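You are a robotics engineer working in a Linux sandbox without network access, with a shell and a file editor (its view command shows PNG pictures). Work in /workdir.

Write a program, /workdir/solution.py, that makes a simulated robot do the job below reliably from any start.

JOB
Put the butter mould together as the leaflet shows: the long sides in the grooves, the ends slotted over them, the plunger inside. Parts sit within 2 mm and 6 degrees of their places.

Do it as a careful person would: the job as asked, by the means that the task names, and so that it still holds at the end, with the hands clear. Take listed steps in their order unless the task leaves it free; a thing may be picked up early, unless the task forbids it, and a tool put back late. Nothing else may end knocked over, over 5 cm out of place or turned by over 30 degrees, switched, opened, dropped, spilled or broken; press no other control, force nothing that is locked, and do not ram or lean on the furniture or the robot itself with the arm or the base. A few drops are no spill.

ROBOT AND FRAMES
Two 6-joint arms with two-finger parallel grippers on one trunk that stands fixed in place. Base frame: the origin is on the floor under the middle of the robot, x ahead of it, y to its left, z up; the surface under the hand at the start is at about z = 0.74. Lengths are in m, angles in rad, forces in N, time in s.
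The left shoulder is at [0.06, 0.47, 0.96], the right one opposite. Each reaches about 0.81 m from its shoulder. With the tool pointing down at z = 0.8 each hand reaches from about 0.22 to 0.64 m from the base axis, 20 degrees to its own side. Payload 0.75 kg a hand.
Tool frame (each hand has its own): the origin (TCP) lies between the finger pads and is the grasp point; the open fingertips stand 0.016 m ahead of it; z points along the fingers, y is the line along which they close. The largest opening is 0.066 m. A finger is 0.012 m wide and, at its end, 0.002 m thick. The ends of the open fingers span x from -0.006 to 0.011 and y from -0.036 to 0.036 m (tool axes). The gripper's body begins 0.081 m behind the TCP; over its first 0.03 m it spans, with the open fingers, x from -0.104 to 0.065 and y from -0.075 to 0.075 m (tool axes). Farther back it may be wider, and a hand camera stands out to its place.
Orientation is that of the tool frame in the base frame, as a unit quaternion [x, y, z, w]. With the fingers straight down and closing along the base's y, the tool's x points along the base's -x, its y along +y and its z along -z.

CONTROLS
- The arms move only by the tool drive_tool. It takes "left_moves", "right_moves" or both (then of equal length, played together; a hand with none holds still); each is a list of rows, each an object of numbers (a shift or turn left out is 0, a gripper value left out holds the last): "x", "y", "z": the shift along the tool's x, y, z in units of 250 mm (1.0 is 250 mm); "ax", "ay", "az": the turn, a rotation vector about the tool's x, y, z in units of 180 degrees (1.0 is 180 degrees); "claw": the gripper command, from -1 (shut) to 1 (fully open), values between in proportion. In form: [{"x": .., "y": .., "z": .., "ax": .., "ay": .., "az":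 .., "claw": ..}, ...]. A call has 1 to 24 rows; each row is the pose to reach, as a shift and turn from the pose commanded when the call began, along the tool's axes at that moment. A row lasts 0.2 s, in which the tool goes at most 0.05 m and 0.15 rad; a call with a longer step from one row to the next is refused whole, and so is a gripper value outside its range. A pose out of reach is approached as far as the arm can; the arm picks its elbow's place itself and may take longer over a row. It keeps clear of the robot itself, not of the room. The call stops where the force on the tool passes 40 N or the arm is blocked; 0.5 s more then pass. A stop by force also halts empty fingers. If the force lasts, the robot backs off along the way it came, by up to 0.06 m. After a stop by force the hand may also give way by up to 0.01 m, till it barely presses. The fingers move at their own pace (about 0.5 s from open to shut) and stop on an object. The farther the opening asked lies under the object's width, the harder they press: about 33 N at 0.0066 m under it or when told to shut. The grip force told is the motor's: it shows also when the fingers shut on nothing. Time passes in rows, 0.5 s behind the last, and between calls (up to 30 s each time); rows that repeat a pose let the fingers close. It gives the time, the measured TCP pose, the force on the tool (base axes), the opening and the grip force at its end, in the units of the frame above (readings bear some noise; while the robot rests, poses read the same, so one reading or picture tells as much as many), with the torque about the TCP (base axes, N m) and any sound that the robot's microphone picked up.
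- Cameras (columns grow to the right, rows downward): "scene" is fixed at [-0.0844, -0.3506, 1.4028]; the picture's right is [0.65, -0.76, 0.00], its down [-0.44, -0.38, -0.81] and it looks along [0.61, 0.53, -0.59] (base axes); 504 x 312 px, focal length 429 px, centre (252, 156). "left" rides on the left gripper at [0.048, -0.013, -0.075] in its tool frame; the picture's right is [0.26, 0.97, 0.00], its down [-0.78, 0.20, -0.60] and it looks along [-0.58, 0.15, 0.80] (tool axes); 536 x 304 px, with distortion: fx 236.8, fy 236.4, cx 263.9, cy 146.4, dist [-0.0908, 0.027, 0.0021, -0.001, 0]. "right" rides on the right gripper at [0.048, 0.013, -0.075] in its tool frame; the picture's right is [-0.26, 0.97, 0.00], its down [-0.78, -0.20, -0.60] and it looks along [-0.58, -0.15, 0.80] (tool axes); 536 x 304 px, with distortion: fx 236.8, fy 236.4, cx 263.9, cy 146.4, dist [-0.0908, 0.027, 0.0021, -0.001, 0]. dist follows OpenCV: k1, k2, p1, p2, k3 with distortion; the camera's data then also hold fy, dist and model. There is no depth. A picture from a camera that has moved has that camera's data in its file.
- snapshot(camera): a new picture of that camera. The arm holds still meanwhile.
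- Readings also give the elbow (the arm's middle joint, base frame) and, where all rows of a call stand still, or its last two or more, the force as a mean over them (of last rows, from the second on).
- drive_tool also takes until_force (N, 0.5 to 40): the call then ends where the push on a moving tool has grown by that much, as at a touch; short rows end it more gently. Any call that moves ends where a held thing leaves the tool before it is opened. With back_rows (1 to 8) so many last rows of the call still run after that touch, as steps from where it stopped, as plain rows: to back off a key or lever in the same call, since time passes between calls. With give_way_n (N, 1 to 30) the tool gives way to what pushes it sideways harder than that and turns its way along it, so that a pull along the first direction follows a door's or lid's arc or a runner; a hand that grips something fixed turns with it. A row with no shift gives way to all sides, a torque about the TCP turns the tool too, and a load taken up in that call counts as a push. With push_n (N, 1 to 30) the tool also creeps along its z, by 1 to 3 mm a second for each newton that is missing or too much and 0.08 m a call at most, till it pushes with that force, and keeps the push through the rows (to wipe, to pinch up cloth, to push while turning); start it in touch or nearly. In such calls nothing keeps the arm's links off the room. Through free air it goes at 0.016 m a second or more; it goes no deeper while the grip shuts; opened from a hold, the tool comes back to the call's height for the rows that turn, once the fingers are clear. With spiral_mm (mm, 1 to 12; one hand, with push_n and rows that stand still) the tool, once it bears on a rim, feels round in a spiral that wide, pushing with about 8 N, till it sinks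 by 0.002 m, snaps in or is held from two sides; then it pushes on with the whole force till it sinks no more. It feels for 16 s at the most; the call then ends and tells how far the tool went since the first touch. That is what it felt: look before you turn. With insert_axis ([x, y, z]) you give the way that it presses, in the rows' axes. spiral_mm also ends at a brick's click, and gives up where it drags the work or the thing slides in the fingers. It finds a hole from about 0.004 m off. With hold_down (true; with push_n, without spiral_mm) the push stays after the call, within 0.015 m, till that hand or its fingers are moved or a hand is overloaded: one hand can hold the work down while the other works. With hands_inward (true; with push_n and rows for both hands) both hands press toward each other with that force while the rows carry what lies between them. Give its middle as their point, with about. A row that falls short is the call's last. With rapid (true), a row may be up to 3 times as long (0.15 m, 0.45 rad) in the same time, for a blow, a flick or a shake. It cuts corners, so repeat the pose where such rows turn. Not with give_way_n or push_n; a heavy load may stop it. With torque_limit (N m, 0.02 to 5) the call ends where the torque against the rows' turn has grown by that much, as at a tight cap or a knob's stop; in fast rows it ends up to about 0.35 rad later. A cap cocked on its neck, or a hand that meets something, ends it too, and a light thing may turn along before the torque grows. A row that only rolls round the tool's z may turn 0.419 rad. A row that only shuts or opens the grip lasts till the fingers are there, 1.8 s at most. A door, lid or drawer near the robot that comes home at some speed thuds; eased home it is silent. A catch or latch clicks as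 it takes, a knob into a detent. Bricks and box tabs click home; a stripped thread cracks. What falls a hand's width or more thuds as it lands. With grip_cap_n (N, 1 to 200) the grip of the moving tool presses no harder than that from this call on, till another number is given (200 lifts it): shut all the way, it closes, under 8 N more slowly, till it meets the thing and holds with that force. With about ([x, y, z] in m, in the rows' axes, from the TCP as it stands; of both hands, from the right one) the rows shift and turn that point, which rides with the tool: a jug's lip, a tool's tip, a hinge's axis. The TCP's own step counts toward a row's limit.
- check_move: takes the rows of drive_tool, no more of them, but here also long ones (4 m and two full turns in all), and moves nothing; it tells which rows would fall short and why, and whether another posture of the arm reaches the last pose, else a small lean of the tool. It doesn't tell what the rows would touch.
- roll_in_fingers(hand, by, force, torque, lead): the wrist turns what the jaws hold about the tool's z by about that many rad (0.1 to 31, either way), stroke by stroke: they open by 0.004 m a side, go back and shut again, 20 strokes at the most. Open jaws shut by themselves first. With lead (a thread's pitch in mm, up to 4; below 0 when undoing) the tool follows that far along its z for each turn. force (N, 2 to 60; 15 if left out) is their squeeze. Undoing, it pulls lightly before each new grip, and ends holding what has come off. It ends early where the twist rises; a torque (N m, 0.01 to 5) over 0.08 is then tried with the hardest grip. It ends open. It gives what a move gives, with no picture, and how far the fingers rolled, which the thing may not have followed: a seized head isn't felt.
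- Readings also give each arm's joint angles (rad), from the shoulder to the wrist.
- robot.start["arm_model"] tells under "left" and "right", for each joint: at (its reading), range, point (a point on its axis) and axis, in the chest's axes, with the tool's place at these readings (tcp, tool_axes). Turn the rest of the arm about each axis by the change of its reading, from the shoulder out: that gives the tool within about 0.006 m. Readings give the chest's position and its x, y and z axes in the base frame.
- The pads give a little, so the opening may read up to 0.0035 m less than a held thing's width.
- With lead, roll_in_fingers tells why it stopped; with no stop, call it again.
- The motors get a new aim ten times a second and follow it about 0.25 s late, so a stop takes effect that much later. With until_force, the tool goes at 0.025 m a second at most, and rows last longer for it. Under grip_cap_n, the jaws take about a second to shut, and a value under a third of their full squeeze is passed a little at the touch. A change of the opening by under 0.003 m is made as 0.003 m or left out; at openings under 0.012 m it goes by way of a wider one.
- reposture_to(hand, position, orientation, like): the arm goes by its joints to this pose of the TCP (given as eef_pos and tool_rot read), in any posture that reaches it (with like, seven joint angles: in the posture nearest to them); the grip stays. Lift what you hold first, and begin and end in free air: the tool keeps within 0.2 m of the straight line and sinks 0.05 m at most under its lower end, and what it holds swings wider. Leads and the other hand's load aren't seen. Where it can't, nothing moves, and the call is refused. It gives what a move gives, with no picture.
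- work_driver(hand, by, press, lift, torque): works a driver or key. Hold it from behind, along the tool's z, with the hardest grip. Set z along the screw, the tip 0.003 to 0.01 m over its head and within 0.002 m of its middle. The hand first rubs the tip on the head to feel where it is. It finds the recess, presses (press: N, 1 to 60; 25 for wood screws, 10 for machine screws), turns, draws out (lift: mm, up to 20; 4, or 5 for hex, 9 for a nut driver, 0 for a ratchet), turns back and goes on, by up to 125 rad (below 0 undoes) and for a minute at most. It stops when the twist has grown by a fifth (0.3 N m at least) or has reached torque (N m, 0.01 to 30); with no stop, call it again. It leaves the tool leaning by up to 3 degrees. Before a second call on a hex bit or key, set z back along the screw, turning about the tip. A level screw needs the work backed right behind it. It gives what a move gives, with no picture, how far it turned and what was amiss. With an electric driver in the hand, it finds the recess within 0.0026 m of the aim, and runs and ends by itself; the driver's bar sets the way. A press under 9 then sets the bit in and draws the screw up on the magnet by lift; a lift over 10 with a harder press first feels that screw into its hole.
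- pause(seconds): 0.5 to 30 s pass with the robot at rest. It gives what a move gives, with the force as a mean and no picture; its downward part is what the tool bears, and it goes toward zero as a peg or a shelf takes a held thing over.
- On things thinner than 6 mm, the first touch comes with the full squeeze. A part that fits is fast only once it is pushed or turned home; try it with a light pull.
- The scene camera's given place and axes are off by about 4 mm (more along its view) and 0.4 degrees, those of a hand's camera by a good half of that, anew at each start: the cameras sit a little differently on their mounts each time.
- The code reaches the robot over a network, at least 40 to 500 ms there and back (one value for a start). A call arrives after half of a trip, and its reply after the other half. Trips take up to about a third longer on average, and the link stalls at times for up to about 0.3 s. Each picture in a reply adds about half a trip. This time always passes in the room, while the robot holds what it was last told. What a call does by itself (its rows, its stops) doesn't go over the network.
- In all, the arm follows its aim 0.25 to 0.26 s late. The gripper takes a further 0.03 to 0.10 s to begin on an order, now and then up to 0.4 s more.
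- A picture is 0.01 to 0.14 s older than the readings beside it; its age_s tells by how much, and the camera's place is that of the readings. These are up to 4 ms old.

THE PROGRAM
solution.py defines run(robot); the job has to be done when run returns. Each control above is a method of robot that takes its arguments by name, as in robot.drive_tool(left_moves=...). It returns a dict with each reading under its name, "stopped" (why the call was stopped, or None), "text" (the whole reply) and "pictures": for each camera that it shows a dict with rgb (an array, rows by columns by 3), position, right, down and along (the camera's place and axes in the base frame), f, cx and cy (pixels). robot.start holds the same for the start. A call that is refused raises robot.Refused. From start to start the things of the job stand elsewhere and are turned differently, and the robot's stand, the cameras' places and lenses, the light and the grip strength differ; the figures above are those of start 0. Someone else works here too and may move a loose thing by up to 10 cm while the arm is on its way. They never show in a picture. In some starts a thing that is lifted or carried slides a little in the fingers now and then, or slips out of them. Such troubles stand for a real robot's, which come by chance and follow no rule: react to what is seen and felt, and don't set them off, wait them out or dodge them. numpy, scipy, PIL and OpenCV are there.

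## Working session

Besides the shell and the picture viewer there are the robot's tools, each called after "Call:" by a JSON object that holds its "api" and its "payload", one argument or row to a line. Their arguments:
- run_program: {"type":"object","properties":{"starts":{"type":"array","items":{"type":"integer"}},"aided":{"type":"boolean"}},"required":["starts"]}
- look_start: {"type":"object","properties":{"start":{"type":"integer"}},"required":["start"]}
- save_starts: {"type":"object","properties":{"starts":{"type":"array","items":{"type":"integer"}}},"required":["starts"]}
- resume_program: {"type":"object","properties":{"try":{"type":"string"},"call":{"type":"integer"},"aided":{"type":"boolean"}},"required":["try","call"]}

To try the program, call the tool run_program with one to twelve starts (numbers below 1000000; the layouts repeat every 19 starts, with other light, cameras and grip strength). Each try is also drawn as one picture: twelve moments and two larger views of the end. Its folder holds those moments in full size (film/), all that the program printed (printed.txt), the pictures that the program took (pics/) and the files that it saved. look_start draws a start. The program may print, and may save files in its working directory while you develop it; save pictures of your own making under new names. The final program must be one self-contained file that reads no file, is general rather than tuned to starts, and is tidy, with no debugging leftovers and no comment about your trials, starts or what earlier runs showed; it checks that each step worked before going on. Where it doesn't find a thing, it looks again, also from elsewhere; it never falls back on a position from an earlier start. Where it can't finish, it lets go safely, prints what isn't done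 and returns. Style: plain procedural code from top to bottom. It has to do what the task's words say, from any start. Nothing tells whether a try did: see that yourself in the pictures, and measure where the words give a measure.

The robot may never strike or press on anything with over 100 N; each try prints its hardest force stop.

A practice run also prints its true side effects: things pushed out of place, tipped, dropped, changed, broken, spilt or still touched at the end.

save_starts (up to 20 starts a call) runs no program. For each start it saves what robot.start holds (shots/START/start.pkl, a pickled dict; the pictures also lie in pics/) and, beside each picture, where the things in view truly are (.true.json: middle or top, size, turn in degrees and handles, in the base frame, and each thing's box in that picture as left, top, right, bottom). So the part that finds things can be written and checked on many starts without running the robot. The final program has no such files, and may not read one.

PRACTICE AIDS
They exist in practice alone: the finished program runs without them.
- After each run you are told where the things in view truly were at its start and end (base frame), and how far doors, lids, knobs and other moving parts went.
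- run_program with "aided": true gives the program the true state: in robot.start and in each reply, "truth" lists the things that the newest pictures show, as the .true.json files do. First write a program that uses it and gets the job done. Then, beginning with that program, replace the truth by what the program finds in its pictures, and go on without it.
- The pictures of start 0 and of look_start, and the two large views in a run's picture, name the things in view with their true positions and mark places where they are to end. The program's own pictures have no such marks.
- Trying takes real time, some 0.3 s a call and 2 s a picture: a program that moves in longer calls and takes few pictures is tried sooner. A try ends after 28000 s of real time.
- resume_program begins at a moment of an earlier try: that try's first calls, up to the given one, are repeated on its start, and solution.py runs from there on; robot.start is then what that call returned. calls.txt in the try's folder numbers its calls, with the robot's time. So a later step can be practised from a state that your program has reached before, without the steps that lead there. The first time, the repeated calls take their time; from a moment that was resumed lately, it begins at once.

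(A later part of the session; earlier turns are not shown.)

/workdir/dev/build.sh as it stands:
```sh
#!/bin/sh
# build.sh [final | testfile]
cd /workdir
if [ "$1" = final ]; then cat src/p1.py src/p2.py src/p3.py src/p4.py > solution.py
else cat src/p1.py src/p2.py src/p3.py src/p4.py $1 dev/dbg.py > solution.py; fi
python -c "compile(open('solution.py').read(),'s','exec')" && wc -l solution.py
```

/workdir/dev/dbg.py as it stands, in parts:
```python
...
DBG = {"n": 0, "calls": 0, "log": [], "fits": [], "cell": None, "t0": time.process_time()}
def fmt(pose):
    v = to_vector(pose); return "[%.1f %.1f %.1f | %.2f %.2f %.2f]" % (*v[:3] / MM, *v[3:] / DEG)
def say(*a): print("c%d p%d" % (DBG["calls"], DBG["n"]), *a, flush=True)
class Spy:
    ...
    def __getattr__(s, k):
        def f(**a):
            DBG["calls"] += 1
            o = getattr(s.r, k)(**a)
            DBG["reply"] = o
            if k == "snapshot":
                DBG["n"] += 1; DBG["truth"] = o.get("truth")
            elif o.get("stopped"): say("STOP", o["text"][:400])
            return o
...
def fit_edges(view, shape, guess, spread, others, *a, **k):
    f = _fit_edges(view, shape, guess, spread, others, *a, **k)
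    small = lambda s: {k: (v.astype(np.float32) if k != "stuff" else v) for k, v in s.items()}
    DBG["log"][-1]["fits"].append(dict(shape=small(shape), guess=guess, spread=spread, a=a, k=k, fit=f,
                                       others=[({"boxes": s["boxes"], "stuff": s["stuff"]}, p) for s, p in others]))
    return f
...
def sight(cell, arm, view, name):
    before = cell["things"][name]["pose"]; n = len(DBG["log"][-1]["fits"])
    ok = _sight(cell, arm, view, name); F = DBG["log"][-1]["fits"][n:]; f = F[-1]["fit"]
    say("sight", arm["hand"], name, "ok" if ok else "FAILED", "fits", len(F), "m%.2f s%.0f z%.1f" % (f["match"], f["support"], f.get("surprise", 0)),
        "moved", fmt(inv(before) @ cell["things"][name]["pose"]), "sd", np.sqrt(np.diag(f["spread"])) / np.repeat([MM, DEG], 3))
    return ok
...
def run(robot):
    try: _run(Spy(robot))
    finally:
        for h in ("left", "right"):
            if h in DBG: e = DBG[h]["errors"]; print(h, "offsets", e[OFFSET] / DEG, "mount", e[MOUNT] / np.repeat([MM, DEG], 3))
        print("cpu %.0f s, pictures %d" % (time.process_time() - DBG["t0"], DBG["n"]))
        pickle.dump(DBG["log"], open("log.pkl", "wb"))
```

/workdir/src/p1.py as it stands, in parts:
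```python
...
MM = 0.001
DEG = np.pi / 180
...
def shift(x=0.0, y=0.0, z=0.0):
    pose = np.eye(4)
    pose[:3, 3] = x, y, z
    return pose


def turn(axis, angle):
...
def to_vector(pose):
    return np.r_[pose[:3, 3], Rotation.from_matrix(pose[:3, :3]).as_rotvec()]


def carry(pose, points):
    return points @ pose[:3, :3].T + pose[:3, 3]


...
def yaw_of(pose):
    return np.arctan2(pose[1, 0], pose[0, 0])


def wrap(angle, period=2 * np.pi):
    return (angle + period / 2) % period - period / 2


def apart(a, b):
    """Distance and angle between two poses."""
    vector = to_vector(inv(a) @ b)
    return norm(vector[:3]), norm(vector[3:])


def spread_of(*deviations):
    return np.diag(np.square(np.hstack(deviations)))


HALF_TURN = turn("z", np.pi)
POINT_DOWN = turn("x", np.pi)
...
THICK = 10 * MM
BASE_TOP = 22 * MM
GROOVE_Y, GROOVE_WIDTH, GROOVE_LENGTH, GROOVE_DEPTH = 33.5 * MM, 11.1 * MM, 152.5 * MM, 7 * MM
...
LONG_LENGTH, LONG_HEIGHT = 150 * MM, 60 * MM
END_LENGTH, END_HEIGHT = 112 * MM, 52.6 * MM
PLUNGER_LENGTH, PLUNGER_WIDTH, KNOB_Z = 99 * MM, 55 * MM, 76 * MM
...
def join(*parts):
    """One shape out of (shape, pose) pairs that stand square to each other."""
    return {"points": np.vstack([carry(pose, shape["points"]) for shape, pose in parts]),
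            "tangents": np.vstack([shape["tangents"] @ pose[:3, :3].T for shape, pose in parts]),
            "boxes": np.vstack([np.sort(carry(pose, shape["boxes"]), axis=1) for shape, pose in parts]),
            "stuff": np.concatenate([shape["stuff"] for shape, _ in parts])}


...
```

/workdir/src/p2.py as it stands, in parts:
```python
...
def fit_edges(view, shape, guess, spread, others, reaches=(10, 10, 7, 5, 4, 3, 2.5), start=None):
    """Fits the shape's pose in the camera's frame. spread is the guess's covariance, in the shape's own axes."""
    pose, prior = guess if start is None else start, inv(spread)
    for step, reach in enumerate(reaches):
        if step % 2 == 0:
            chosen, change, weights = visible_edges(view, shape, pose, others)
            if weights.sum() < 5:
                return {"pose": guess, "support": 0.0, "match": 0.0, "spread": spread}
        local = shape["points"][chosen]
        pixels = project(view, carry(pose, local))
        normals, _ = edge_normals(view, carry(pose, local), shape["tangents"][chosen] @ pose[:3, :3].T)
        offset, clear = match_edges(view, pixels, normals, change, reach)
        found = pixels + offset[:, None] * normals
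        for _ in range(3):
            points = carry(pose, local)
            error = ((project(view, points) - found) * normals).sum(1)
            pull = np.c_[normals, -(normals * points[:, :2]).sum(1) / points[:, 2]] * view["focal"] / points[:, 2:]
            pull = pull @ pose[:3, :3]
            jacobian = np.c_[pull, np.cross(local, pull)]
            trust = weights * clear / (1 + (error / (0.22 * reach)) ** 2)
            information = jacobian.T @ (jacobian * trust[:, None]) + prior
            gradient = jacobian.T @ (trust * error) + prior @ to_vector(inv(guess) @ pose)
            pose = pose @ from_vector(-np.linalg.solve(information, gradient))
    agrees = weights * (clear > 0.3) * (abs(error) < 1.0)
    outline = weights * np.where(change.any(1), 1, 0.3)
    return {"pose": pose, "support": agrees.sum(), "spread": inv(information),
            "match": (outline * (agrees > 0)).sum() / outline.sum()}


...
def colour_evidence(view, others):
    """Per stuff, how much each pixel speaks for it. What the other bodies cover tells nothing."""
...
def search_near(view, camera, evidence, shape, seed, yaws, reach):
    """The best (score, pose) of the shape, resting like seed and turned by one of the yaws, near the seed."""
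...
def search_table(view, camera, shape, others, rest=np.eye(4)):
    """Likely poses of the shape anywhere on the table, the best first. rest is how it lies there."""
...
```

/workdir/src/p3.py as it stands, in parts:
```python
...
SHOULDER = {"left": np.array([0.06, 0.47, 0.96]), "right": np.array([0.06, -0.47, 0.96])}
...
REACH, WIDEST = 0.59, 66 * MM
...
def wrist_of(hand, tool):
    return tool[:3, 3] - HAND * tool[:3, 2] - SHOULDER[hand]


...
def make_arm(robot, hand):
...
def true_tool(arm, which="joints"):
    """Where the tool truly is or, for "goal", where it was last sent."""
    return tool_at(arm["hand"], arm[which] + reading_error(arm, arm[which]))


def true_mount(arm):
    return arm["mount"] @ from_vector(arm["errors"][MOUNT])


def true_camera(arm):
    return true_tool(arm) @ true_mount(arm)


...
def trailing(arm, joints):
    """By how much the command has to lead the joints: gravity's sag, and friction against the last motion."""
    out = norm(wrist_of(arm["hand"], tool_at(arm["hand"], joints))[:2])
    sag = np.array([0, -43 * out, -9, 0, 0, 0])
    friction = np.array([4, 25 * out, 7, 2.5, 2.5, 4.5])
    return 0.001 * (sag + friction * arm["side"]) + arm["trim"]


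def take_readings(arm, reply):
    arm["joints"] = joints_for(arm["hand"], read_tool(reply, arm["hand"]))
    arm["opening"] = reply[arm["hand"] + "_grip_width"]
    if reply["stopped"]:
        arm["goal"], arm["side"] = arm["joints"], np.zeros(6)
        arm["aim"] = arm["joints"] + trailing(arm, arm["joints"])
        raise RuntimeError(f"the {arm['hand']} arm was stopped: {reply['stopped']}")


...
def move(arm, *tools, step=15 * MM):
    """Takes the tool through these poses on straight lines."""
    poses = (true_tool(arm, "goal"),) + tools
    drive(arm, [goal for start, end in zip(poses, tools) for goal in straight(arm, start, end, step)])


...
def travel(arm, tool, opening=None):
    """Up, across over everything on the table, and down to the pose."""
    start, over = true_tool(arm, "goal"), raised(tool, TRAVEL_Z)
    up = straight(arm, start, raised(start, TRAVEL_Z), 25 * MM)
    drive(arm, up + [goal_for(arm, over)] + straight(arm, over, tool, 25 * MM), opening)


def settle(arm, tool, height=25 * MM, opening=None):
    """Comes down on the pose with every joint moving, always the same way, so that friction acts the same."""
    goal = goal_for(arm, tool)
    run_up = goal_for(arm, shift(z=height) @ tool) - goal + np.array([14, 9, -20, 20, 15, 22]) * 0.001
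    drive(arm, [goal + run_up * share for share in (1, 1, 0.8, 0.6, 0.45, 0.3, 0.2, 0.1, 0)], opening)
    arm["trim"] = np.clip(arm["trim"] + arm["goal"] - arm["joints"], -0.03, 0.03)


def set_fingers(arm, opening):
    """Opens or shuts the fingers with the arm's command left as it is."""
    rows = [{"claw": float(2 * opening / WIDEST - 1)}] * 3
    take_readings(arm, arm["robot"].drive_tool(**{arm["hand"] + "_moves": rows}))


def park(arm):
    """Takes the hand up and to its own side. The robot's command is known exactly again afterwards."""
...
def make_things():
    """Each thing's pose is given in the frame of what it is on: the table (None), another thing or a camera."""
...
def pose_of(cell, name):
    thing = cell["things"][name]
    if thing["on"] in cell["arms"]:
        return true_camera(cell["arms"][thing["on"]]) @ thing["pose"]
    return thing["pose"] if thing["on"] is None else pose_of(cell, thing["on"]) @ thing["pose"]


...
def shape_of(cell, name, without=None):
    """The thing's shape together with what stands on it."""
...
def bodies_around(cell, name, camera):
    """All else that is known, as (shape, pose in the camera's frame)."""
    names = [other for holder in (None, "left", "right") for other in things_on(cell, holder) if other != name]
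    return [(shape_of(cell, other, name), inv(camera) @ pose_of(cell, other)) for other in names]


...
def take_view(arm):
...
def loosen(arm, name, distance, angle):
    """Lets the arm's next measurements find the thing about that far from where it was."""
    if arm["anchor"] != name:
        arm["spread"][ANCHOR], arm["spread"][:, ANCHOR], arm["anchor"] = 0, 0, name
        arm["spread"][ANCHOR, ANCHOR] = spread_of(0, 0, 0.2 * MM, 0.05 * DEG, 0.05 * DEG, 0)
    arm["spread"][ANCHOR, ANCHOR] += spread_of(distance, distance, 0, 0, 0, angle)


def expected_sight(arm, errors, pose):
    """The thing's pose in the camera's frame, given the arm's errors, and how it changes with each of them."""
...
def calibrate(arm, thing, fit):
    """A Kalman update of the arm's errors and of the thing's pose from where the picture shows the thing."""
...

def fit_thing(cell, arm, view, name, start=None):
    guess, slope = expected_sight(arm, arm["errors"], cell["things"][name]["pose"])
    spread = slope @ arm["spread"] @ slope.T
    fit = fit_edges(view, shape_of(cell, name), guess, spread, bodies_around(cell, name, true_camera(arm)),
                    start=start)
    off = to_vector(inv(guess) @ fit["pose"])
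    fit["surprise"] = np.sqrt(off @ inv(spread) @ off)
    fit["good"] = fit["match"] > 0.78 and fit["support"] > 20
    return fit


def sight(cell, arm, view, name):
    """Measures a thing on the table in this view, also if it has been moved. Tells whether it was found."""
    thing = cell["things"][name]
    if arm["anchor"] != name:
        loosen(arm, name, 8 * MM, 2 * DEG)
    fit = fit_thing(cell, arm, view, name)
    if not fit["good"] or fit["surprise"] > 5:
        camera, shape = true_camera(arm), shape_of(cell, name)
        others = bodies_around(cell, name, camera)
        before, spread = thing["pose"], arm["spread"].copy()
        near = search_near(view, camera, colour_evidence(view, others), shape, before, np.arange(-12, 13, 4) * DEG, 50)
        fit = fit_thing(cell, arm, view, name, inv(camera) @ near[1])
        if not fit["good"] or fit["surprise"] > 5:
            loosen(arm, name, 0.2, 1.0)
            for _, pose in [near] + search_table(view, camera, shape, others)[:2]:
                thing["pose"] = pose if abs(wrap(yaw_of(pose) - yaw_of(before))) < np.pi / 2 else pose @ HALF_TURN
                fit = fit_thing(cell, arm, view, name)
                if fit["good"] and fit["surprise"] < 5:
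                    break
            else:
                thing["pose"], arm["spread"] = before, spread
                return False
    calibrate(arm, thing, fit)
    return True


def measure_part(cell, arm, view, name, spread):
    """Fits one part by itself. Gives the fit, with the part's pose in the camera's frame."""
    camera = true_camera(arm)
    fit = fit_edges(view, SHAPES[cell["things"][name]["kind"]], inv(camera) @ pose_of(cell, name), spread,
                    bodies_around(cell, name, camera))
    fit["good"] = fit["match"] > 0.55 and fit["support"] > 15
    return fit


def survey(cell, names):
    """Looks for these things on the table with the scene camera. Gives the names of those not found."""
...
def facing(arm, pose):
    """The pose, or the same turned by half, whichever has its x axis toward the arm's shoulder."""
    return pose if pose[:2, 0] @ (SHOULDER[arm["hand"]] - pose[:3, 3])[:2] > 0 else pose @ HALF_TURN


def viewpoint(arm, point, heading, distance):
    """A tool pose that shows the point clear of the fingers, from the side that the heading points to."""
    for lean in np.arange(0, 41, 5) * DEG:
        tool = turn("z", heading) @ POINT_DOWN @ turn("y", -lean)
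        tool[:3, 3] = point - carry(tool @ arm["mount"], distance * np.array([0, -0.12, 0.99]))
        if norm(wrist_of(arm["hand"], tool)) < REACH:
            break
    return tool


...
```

View /workdir/dev/z1.png

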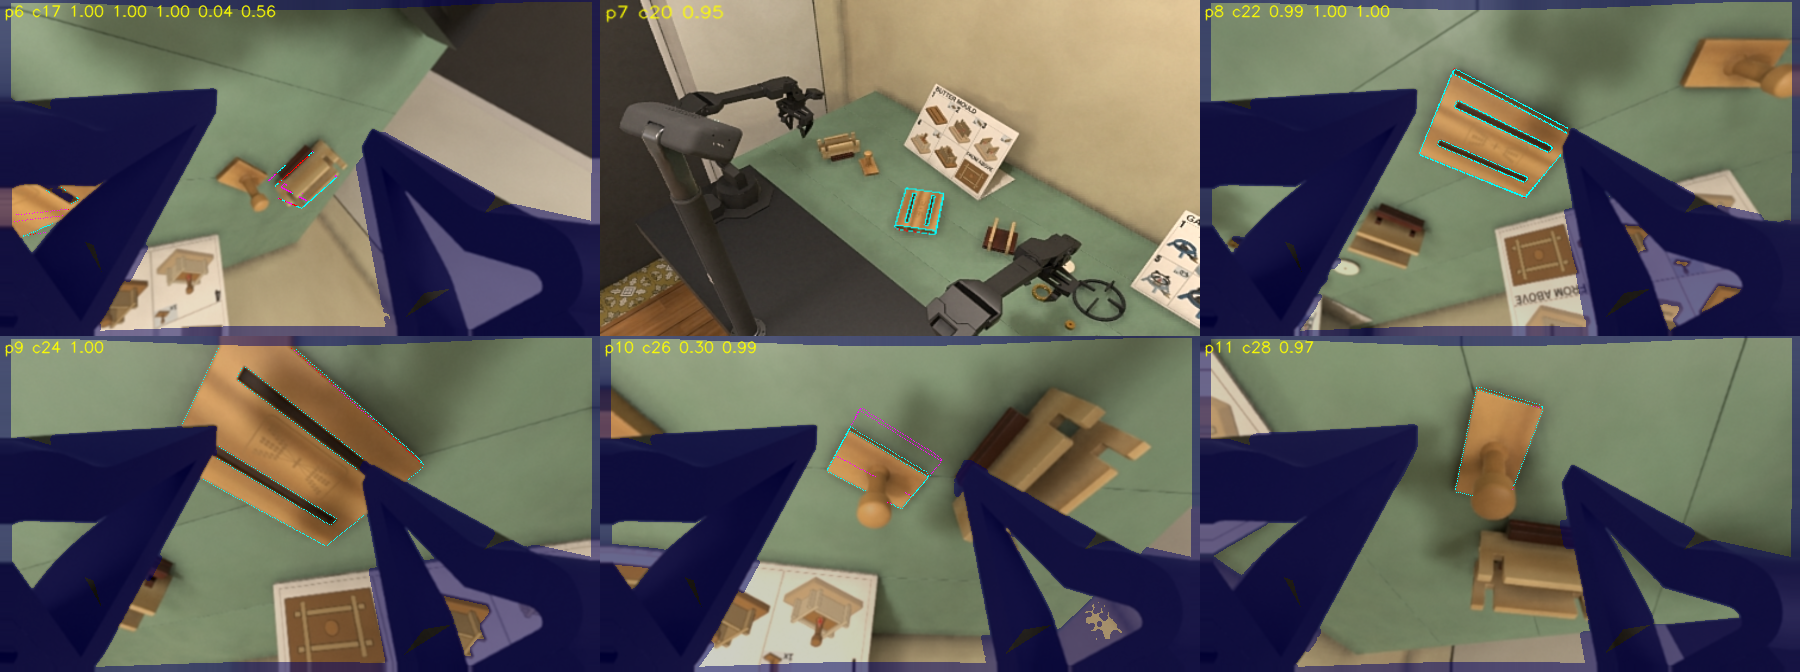

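```bash
cd /workdir && python - <<'E'
s=open('src/p3.py').read()
a=s.index('def fit_thing(');b=s.index('def measure_part(')
s=s[:a]+'''def fit_thing(cell, arm, view, name, start=None):
    guess, slope = expected_sight(arm, arm["errors"], cell["things"][name]["pose"])
    spread = slope @ arm["spread"] @ slope.T
    fit = fit_edges(view, shape_of(cell, name), guess, spread, bodies_around(cell, name, true_camera(arm)),
                    start=start)
    off = to_vector(inv(guess) @ fit["pose"])
    fit["surprise"] = np.sqrt(off @ inv(spread) @ off)
    fit["merit"] = fit["match"] * (fit["support"] > 20 and fit["surprise"] < 5)
    return fit


def sight(cell, arm, view, name):
    """Measures a thing on the table in this view, also if it has been moved. Tells whether it was found."""
    thing = cell["things"][name]
    if arm["anchor"] != name:
        loosen(arm, name, 8 * MM, 2 * DEG)
    fit = fit_thing(cell, arm, view, name)
    if fit["merit"] < 0.87:
        camera, shape = true_camera(arm), shape_of(cell, name)
        others = bodies_around(cell, name, camera)
        before, spread = thing["pose"], arm["spread"].copy()
        near = search_near(view, camera, colour_evidence(view, others), shape, before, np.arange(-12, 13, 4) * DEG, 50)
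        fit = max(fit, fit_thing(cell, arm, view, name, inv(camera) @ near[1]), key=lambda fit: fit["merit"])
        if fit["merit"] < 0.75:
            loosen(arm, name, 0.2, 1.0)
            for _, pose in [near] + search_table(view, camera, shape, others)[:2]:
                thing["pose"] = pose if abs(wrap(yaw_of(pose) - yaw_of(before))) < np.pi / 2 else pose @ HALF_TURN
                fit = fit_thing(cell, arm, view, name)
                if fit["merit"] > 0.8:
                    break
            else:
                thing["pose"], arm["spread"] = before, spread
                return False
    calibrate(arm, thing, fit)
    return True


'''+s[b:]
a=s.index('def viewpoint(')
s=s[:a]+'''def reaches(arm, tool, rise=0.0):
    return norm(wrist_of(arm["hand"], shift(z=rise) @ tool)) < REACH


def viewpoint(arm, point, heading, distance):
    """A tool pose that shows the point clear of the fingers, from the heading's side as far as the arm allows."""
    x, y, _ = SHOULDER[arm["hand"]] - point
    for share in (1, 0.75, 0.5, 0.25, 0):
        for lean in np.arange(0, 46 - 30 * share, 5) * DEG:
            tool = turn("z", np.arctan2(y, x) + share * wrap(heading - np.arctan2(y, x))) @ POINT_DOWN
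            tool = tool @ turn("y", -lean)
            tool[:3, 3] = point - carry(tool @ arm["mount"], distance * np.array([0, -0.12, 0.99]))
            if reaches(arm, tool):
                return tool
    return tool


def look_at(cell, arm, name, distance=0.24, heading=None):
    """Takes the hand's camera over a thing and measures it; looks from elsewhere if it isn't found."""
    for swing, farther in ((0, 0), (0.7, 0.07), (-0.7, 0.07), (0, 0.12)):
        middle = pose_of(cell, name)[:3, 3] + [0, 0, 0.03]
        x, y, _ = SHOULDER[arm["hand"]] - middle
        way = np.arctan2(y, x) + swing if heading is None or farther else heading
        travel(arm, viewpoint(arm, middle, way, distance + farther))
        view = take_view(arm)
        if sight(cell, arm, view, name):
            return view
        if swing < 0:
            park(arm)
            survey(cell, [name])
    raise RuntimeError(f"the {name} wasn't found")
'''
open('src/p3.py','w').write(s)
s=open('dev/dbg.py').read()
s=s.replace('def say(*a): print("c%d p%d" % (DBG["calls"], DBG["n"]), *a, flush=True)','''_out = open("dbg.txt", "w")
def say(*a): print("c%d p%d" % (DBG["calls"], DBG["n"]), *a, flush=True, file=_out)''')
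s=s.replace('print(h, "offsets"','say(h, "offsets"')
s=s.replace('''"sd", np.sqrt(np.diag(f["spread"])) / np.repeat([MM, DEG], 3))''','''"sd", " ".join("%.2f" % v for v in np.sqrt(np.diag(f["spread"])) / np.repeat([MM, DEG], 3)))''')
open('dev/dbg.py','w').write(s)
E
cat > src/p4.py <<'E'


# ---------------------------------------------------------------- handling the parts

GRIPS = {"long": shift(20 * MM, 0, LONG_HEIGHT - 8 * MM), "end": shift(z=END_HEIGHT - 8 * MM),
         "plunger": shift(z=KNOB_Z)}
WIDTHS = {"long": THICK, "end": THICK, "plunger": 28 * MM}
RIM_Y, RIM_WIDTH = 53.3 * MM, 28.5 * MM


def bottom_thing(cell, name):
    """The thing on the table that this one stands on, or itself."""
    return cell["things"][name]["on"] or name


def put_on(cell, name, holder, pose):
    """Notes that the part is at this pose now, on that holder."""
    if holder in cell["arms"]:
        pose = inv(true_camera(cell["arms"][holder])) @ pose
    elif holder:
        pose = inv(pose_of(cell, holder)) @ pose
    cell["things"][name].update(on=holder, pose=pose)


def plan_grip(arm, pose, grip, rise=30 * MM):
    """The tool's pose in the part's frame, leaning along the part as little as the arm's reach allows; or None."""
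    for lean in np.arange(0, 37, 3) * DEG:
        tool = inv(pose) @ facing(arm, pose) @ grip @ POINT_DOWN @ turn("y", -lean)
        if reaches(arm, pose @ tool, rise):
            return tool
    return None


def close_in(cell, arm, name, target, opening, height, tolerance):
    """Brings the open hand down to target(), measuring the thing again and again on the way."""
    travel(arm, shift(z=height + 20 * MM) @ target(), opening)
    for attempt in range(6):
        if not sight(cell, arm, take_view(arm), name):
            raise RuntimeError(f"the {name} was lost from sight")
        distance, angle = apart(true_tool(arm), target())
        if distance < tolerance and angle < 1.2 * DEG:
            return
        if norm((true_tool(arm) - target())[:2, 3]) > 20 * MM or angle > 10 * DEG:
            travel(arm, shift(z=height + 20 * MM) @ target())
        else:
            settle(arm, target(), height)
    raise RuntimeError(f"the hand didn't get to its place at the {name}")


def pick_up(cell, arm, name):
    kind, holder = cell["things"][name]["kind"], bottom_thing(cell, name)
    look_at(cell, arm, holder)
    grip = plan_grip(arm, pose_of(cell, name), GRIPS[kind])
    close_in(cell, arm, holder, lambda: pose_of(cell, name) @ grip, WIDTHS[kind] + 26 * MM, 30 * MM, 2.5 * MM)
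    put_on(cell, name, arm["hand"], pose_of(cell, name))
    set_fingers(arm, 0)
    if abs(arm["opening"] - WIDTHS[kind]) > 4 * MM:
        raise RuntimeError(f"the fingers missed the {name}")


def run(robot):
    pass
E
cat > dev/e2.py <<'E'

def run(robot):
    cell = {"robot": robot, "things": make_things(), "arms": {hand: make_arm(robot, hand) for hand in SHOULDER}}
    left, right = cell["arms"]["left"], cell["arms"]["right"]
    park(left); park(right)
    say(survey(cell, ["base", "long rack", "end rack", "plunger"]))
    look_at(cell, left, "base")
    for name, side in (("long 1", 1), ("long 2", -1)):
        pick_up(cell, left, name); say("width", left["opening"])
        thing = cell["things"][name]
        def held(view):
            say("in tool", fmt(true_mount(left) @ thing["pose"]))
            return measure_part(cell, left, view, name, spread_of([2 * MM] * 3, [2 * DEG] * 3))
        f = held(take_view(left))
        f = measure_part(cell, left, take_view(left), name, spread_of(.5 * MM, 2 * MM, .5 * MM, DEG, .3 * DEG, DEG)); thing["pose"] = f["pose"]
        move(left, shift(z=.04) @ true_tool(left, "goal"), step=8 * MM); held(take_view(left))
        place = lambda: facing(left, pose_of(cell, "base") @ shift(0, side * GROOVE_Y, BASE_TOP - GROOVE_DEPTH))
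        grip = lambda: inv(true_mount(left) @ thing["pose"]) if (true_mount(left) @ thing["pose"])[0, 0] > 0 else HALF_TURN @ inv(true_mount(left) @ thing["pose"])
        off = lambda: fmt(inv(place()) @ true_tool(left) @ inv(grip()))
        travel(left, place() @ shift(.06, 0, .1) @ grip()); v = take_view(left); sight(cell, left, v, "base"); held(v)
        settle(left, place() @ shift(.06, 0, .03) @ grip()); v = take_view(left); sight(cell, left, v, "base"); held(v)
        for i in range(4):
            settle(left, place() @ shift(0, 0, .011) @ grip()); v = take_view(left); sight(cell, left, v, "base"); say("OFF", off())
        held(v)
        move(left, shift(z=-.015) @ true_tool(left, "goal"), step=2 * MM); v = take_view(left); sight(cell, left, v, "base"); say("OFF", off(), DBG["reply"].get("left_wrist_force")); held(v)
        set_fingers(left, 30 * MM); put_on(cell, name, "base", place())
        move(left, shift(z=.05) @ true_tool(left, "goal"))
        v = look_at(cell, left, "base", .2); f = measure_part(cell, left, v, name, spread_of([3 * MM] * 3, [3 * DEG] * 3))
    park(left)
E
dev/build.sh dev/e2.py
```

```text
973 solution.py
```

Call:
{"api": "run_program", "payload": {
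  "starts": [0],
  "aided": true
}}

```text
start 0: the program crashed; ended at 30 s after 19 calls; force stops 0; side effects: none; picture: runs/011_start0/film.png
truly, at the start (base frame, m): butter mould base middle [0.474, 0.153, 0.751], turned -119.0 degrees; long mould side middle [0.455, 0.6, 0.778], turned -18.0 degrees; short mould end middle [0.51, -0.124, 0.774], turned 18.0 degrees; long mould side middle [0.438, 0.547, 0.778], turned -18.0 degrees; short mould end middle [0.528, -0.177, 0.774], turned 18.0 degrees; butter mould plunger middle [0.509, 0.345, 0.783], turned 11.0 degrees; draining block middle [0.519, -0.151, 0.75], turned -72.0 degrees; leaflet middle [0.748, 0.189, 0.873], turned -88.0 degrees; enamel burner cap middle [0.64, -0.42, 0.744], turned -90.0 degrees; knurled brass nut middle [0.46, -0.55, 0.746], turned -90.0 degrees; draining block middle [0.446, 0.573, 0.75], turned -108.0 degrees
truly, at the end (base frame, m): butter mould base middle [0.474, 0.153, 0.751], turned -119.0 degrees; long mould side middle [0.413, 0.679, 0.745], turned -4.0 degrees; short mould end middle [0.51, -0.124, 0.774], turned 18.0 degrees; long mould side middle [0.438, 0.546, 0.778], turned -18.0 degrees; short mould end middle [0.528, -0.177, 0.774], turned 18.0 degrees; butter mould plunger middle [0.509, 0.345, 0.783], turned 11.0 degrees; draining block middle [0.446, 0.573, 0.75], turned -108.0 degrees; knurled brass nut middle [0.46, -0.55, 0.746], turned -90.0 degrees; new flame crown middle [0.5, -0.43, 0.747], turned -90.0 degrees; burnt flame crown middle [0.46, -0.64, 0.747], turned -90.0 degrees; pan support middle [0.6, -0.56, 0.759], turned -90.0 degrees; enamel burner cap middle [0.64, -0.42, 0.744], turned -90.0 degrees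; draining block middle [0.519, -0.151, 0.75], turned -72.0 degrees
cpu 3 s, pictures 8
Traceback (most recent call last):
  File "solution.py", line 968, in run
    try: _run(Spy(robot))
         ~~~~^^^^^^^^^^^^
  File "solution.py", line 904, in run
    travel(left, place() @ shift(.06, 0, .1) @ grip()); v = take_view(left); sight(cell, left, v, "base"); held(v)
    ~~~~~~^^^^^^^^^^^^^^^^^^^^^^^^^^^^^^^^^^^^^^^^^^^^
  File "solution.py", line 604, in travel
    drive(arm, up + [goal_for(arm, over)] + straight(arm, over, tool, 25 * MM), opening)
    ~~~~~^^^^^^^^^^^^^^^^^^^^^^^^^^^^^^^^^^^^^^^^^^^^^^^^^^^^^^^^^^^^^^^^^^^^^^^^^^^^^^^
  File "solution.py", line 580, in drive
    take_readings(arm, reply)
    ~~~~~~~~~~~~~^^^^^^^^^^^^
  File "solution.py", line 560, in take_readings
    raise RuntimeError(f"the {arm['hand']} arm was stopped: {reply['stopped']}")
RuntimeError: the left arm was stopped: stopped in row 5 (left hand): the held thing left the tool; the commanded pose is now the measured one
```

```bash
cd /workdir && cat runs/011_start0/dbg.txt | cut -c1-200;  python dev/ov.py runs/011_start0 2 1.5 4-8
```

```text
c5 p1 []
c7 p2 sight left base ok fits 1 m1.00 s400 z1.0 moved [-1.0 -3.7 0.0 | 0.00 -0.00 -0.02] sd 0.15 0.14 0.24 0.17 0.29 0.12
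c9 p3 sight left long rack ok fits 1 m0.95 s268 z1.2 moved [1.1 -0.2 -0.0 | 0.01 -0.00 -0.10] sd 0.21 0.20 0.32 0.15 0.21 0.11
c11 p4 sight left long rack ok fits 1 m0.94 s178 z1.1 moved [1.0 0.9 -0.0 | 0.00 0.00 -0.10] sd 0.18 0.14 0.20 0.14 0.18 0.08
c13 p5 sight left long rack ok fits 2 m0.85 s175 z0.8 moved [0.2 0.1 -0.0 | -0.00 -0.00 0.03] sd 0.11 0.10 0.09 0.11 0.11 0.06
c14 p5 width 0.0089
c15 p6 in tool [-20.1 -0.4 52.0 | -0.24 -179.94 -0.14]
c15 p6 part long 1 ok m0.97 s68 moved [-0.2 0.3 0.1 | -0.06 0.03 -0.23] sd 0.48 0.20 0.49 0.24 0.39 0.14
c16 p7 part long 1 ok m0.96 s66 moved [-0.1 0.4 0.0 | -0.07 -0.01 -0.23] sd 0.25 0.20 0.30 0.21 0.20 0.11
c18 p8 in tool [-20.0 -0.0 51.9 | 0.12 -179.95 -0.25]
c18 p8 part long 1 ok m0.96 s82 moved [0.1 0.1 -0.1 | 0.09 -0.19 -0.01] sd 0.60 0.13 0.63 0.22 0.50 0.16
c19 p8 STOP clock: 30.4
left_eef_pos: [0.4356, 0.6045, 0.939]
left_tool_rot: [0.163, 0.986, 0.004, -0.02]
left_wrist_force: [0.8, 1.3, -2.0]
left_moment: [-0.04, -0.05, -0.02]
left_grip_width: 0.0
left_finger_force: 26.3
left_joint angles: [-0.332, 0.216, 0.0, 1.7, -0.026, 1.257, -0.651]
left_elbow: [0.1761, 0.51, 1.24]
right_eef_pos: [0.3284, -0.4715, 1.0016]
right_tool_rot: [0.0, 1.0, 0.001, 0.005]
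right_wr
c19 p8 left offsets [ 0.7  -0.46  0.35 -1.51 -1.33  0.08] mount [-2.92 -0.91  0.02  0.09  0.05  0.05]
c19 p8 right offsets [0. 0. 0. 0. 0. 0.] mount [ 0.   -0.75  0.    0.    0.    0.  ]
```

View /workdir/dev/z1.png

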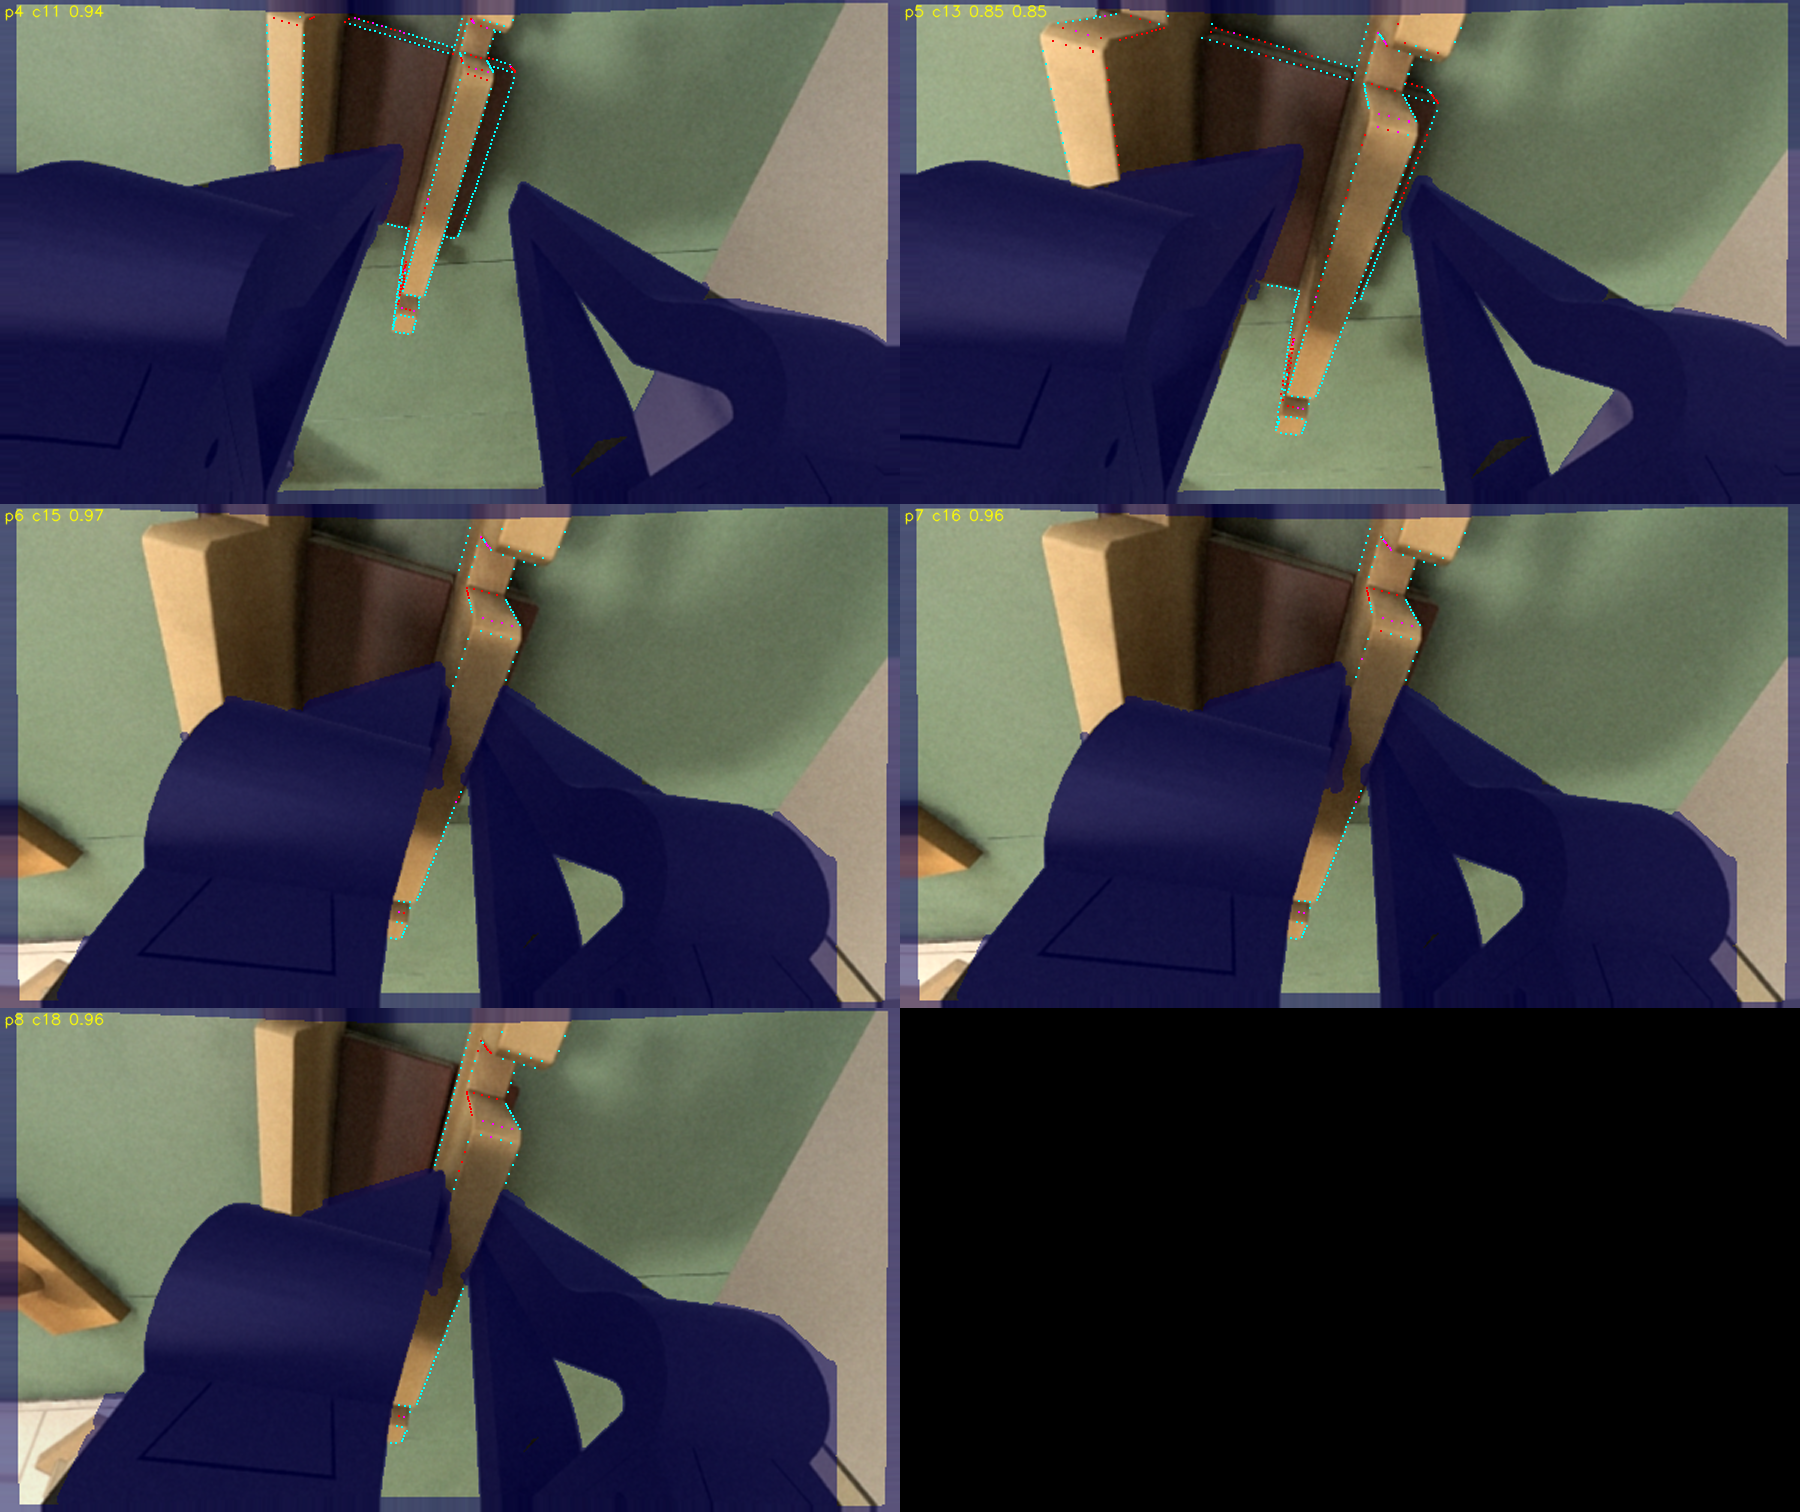

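```bash
cd /workdir
python - <<'E'
s=open('src/p3.py').read()
s=s.replace('''        arm["goal"], arm["side"] = arm["joints"], np.zeros(6)
        arm["aim"] = arm["joints"] + trailing(arm, arm["joints"])
''','''        arm["goal"] = arm["aim"] = arm["joints"]
''')
open('src/p3.py','w').write(s)
s=open('src/p2.py').read()
s=s.replace('(abs(error) < 1.0)','(abs(error) < np.maximum(1, 0.45 * MM * view["focal"] / points[:, 2]))')
open('src/p2.py','w').write(s)
s=open('dev/dbg.py').read()
s=s.replace('say("STOP", o["text"][:400])','say("STOP", o["stopped"], o["left_eef_pos"], o["right_eef_pos"])')
open('dev/dbg.py','w').write(s)
E
dev/build.sh dev/e2.py
```

```text
972 solution.py
```

Call:
{"api": "run_program", "payload": {
  "starts": [9,3],
  "aided": true
}}

```text
start 9: the program ran to its end; ended at 169 s after 77 calls; force stops 0; side effects: none; picture: runs/012_start9/film.png
truly, at the start (base frame, m): butter mould base middle [0.489, 0.155, 0.751], turned 54.0 degrees; long mould side middle [0.425, 0.592, 0.778], turned 20.0 degrees; short mould end middle [0.537, -0.049, 0.774], turned -24.0 degrees; long mould side middle [0.444, 0.539, 0.778], turned 20.0 degrees; short mould end middle [0.515, -0.101, 0.774], turned -24.0 degrees; butter mould plunger middle [0.519, 0.343, 0.783], turned 169.0 degrees; draining block middle [0.526, -0.075, 0.75], turned -114.0 degrees; new flame crown middle [0.5, -0.33, 0.747], turned -90.0 degrees; leaflet middle [0.752, 0.222, 0.873], turned -92.0 degrees; draining block middle [0.434, 0.565, 0.75], turned -70.0 degrees
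truly, at the end (base frame, m): butter mould base middle [0.49, 0.155, 0.751], turned 54.0 degrees; long mould side middle [0.463, 0.174, 0.785], turned -126.0 degrees; short mould end middle [0.537, -0.049, 0.774], turned -24.0 degrees; long mould side middle [0.516, 0.135, 0.785], turned -126.0 degrees; short mould end middle [0.515, -0.101, 0.774], turned -24.0 degrees; butter mould plunger middle [0.519, 0.343, 0.783], turned 169.0 degrees; knurled brass nut middle [0.46, -0.45, 0.746], turned -90.0 degrees; draining block middle [0.434, 0.565, 0.75], turned -70.0 degrees; burnt flame crown middle [0.46, -0.54, 0.747], turned -90.0 degrees; new flame crown middle [0.5, -0.33, 0.747], turned -90.0 degrees; pan support middle [0.6, -0.46, 0.759], turned -90.0 degrees; enamel burner cap middle [0.64, -0.32, 0.744], turned -90.0 degrees
cpu 6 s, pictures 32

start 3: the program ran to its end; ended at 117 s after 67 calls; force stops 0; side effects: none; picture: runs/012_start3/film.png
truly, at the start (base frame, m): butter mould base middle [0.459, 0.114, 0.751], turned 48.0 degrees; long mould side middle [0.496, 0.619, 0.778], turned 18.0 degrees; short mould end middle [0.655, -0.172, 0.774], turned -39.0 degrees; long mould side middle [0.514, 0.566, 0.778], turned 18.0 degrees; short mould end middle [0.62, -0.216, 0.774], turned -39.0 degrees; butter mould plunger middle [0.595, 0.422, 0.783], turned -9.0 degrees; new flame crown middle [0.5, -0.43, 0.747], turned -90.0 degrees; draining block middle [0.638, -0.194, 0.75], turned -129.0 degrees; knurled brass nut middle [0.46, -0.55, 0.746], turned -90.0 degrees; enamel burner cap middle [0.64, -0.42, 0.744], turned -90.0 degrees
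truly, at the end (base frame, m): butter mould base middle [0.458, 0.115, 0.751], turned 48.0 degrees; long mould side middle [0.434, 0.138, 0.785], turned 48.0 degrees; short mould end middle [0.655, -0.172, 0.774], turned -39.0 degrees; long mould side middle [0.482, 0.092, 0.785], turned 48.0 degrees; short mould end middle [0.62, -0.216, 0.774], turned -39.0 degrees; butter mould plunger middle [0.595, 0.422, 0.783], turned -9.0 degrees; knurled brass nut middle [0.46, -0.55, 0.746], turned -90.0 degrees; new flame crown middle [0.5, -0.43, 0.747], turned -90.0 degrees; draining block middle [0.505, 0.591, 0.75], turned -71.0 degrees; burnt flame crown middle [0.46, -0.64, 0.747], turned -90.0 degrees; pan support middle [0.6, -0.56, 0.759], turned -90.0 degrees; enamel burner cap middle [0.64, -0.42, 0.744], turned -90.0 degrees
cpu 6 s, pictures 30
```

```bash
cd /workdir && grep -v "in tool" runs/012_start9/dbg.txt | sed -n '7,24p' | cut -c1-170; grep -h "OFF" runs/012_start*/dbg.txt;  python dev/ov.py runs/012_start9 3 1 9-11 15-17 25 30-31
```

```text
c17 p7 sight left long rack ok fits 1 m0.95 s184 z0.4 moved [-0.1 0.0 -0.0 | -0.00 -0.00 0.01] sd 0.10 0.08 0.09 0.08 0.08 0.06
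c18 p7 width 0.0089
c19 p8 part long 1 ok m0.94 s81 moved [0.6 2.1 0.2 | -0.77 -0.31 -0.31] sd 0.53 0.19 0.58 0.24 0.45 0.12
c20 p9 part long 1 ok m0.95 s82 moved [0.3 2.2 0.3 | -0.62 -0.06 -0.25] sd 0.24 0.18 0.29 0.20 0.21 0.09
c22 p10 part long 1 ok m0.97 s105 moved [-0.3 0.1 0.6 | 0.29 0.16 -0.00] sd 0.55 0.13 0.58 0.20 0.46 0.12
c25 p11 sight left base ok fits 1 m0.95 s162 z1.4 moved [-0.9 -4.1 -0.0 | 0.00 0.00 -0.27] sd 0.18 0.25 0.51 0.38 0.33 0.17
c25 p11 part long 1 ok m0.90 s87 moved [-0.1 0.2 0.3 | 0.33 -0.07 -0.07] sd 0.53 0.14 0.56 0.19 0.45 0.13
c27 p12 sight left base ok fits 1 m0.97 s169 z1.2 moved [-0.2 -0.6 0.0 | 0.00 -0.00 -0.02] sd 0.10 0.19 0.26 0.30 0.14 0.11
c27 p12 part long 1 ok m0.86 s75 moved [-0.2 0.2 0.6 | 0.40 0.11 -0.03] sd 0.55 0.15 0.57 0.20 0.47 0.13
c29 p13 sight left base ok fits 1 m0.98 s184 z1.3 moved [0.3 -0.7 0.0 | 0.00 -0.00 -0.20] sd 0.20 0.10 0.17 0.18 0.13 0.12
c29 p13 OFF [1.8 -3.0 10.0 | -0.60 0.01 0.37]
c31 p14 sight left base ok fits 1 m1.00 s190 z0.7 moved [-0.1 -0.5 0.0 | 0.00 -0.00 0.06] sd 0.19 0.09 0.15 0.14 0.12 0.11
c31 p14 OFF [0.4 -1.0 11.1 | 0.04 -0.14 -0.28]
c33 p15 sight left base ok fits 1 m1.00 s171 z0.6 moved [-0.1 -0.1 0.0 | 0.00 -0.00 0.03] sd 0.19 0.10 0.15 0.12 0.11 0.11
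c33 p15 OFF [2.5 0.1 11.5 | -0.13 -0.12 0.16]
c35 p16 sight left base ok fits 1 m1.00 s180 z0.6 moved [-0.1 -0.1 0.0 | 0.00 -0.00 0.03] sd 0.18 0.09 0.14 0.11 0.11 0.11
c35 p16 OFF [-1.1 -0.8 10.6 | -0.16 0.42 -0.00]
c35 p16 part long 1 ok m0.88 s79 moved [0.0 0.4 0.3 | 0.64 -0.10 -0.09] sd 0.57 0.13 0.61 0.19 0.49 0.13
c24 p11 OFF [0.2 0.2 8.6 | 0.01 -0.08 0.01]
c26 p12 OFF [-0.5 0.2 10.2 | 0.11 0.01 0.21]
c28 p13 OFF [0.4 1.8 11.6 | -0.11 -0.19 -0.21]
c30 p14 OFF [-0.6 1.0 10.1 | 0.06 0.11 0.08]
c32 p15 OFF [-1.4 0.2 4.7 | -0.14 -0.23 0.38] None
c53 p25 OFF [0.0 -0.2 7.3 | -0.70 0.17 0.11]
c55 p26 OFF [0.1 3.8 12.4 | 0.66 -0.18 -0.01]
c57 p27 OFF [-0.6 0.7 10.5 | -0.10 0.22 -0.09]
c59 p28 OFF [-0.8 1.0 11.4 | -0.05 0.07 -0.21]
c61 p29 OFF [1.9 0.3 1.4 | -0.30 -0.04 -0.05] None
c29 p13 OFF [1.8 -3.0 10.0 | -0.60 0.01 0.37]
c31 p14 OFF [0.4 -1.0 11.1 | 0.04 -0.14 -0.28]
c33 p15 OFF [2.5 0.1 11.5 | -0.13 -0.12 0.16]
c35 p16 OFF [-1.1 -0.8 10.6 | -0.16 0.42 -0.00]
c37 p17 OFF [0.9 -0.1 -0.3 | 0.03 -0.23 0.02] None
c61 p27 OFF [-0.8 -0.1 13.5 | -0.61 -0.18 -179.97]
c64 p28 OFF [0.2 0.2 10.5 | -0.10 -0.11 179.53]
c67 p29 OFF [1.2 -1.0 11.8 | 0.04 -0.15 0.16]
c69 p30 OFF [1.3 -0.2 10.5 | 0.20 -0.43 0.01]
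c71 p31 OFF [-1.0 -0.3 0.4 | 0.17 0.15 0.23] None
```

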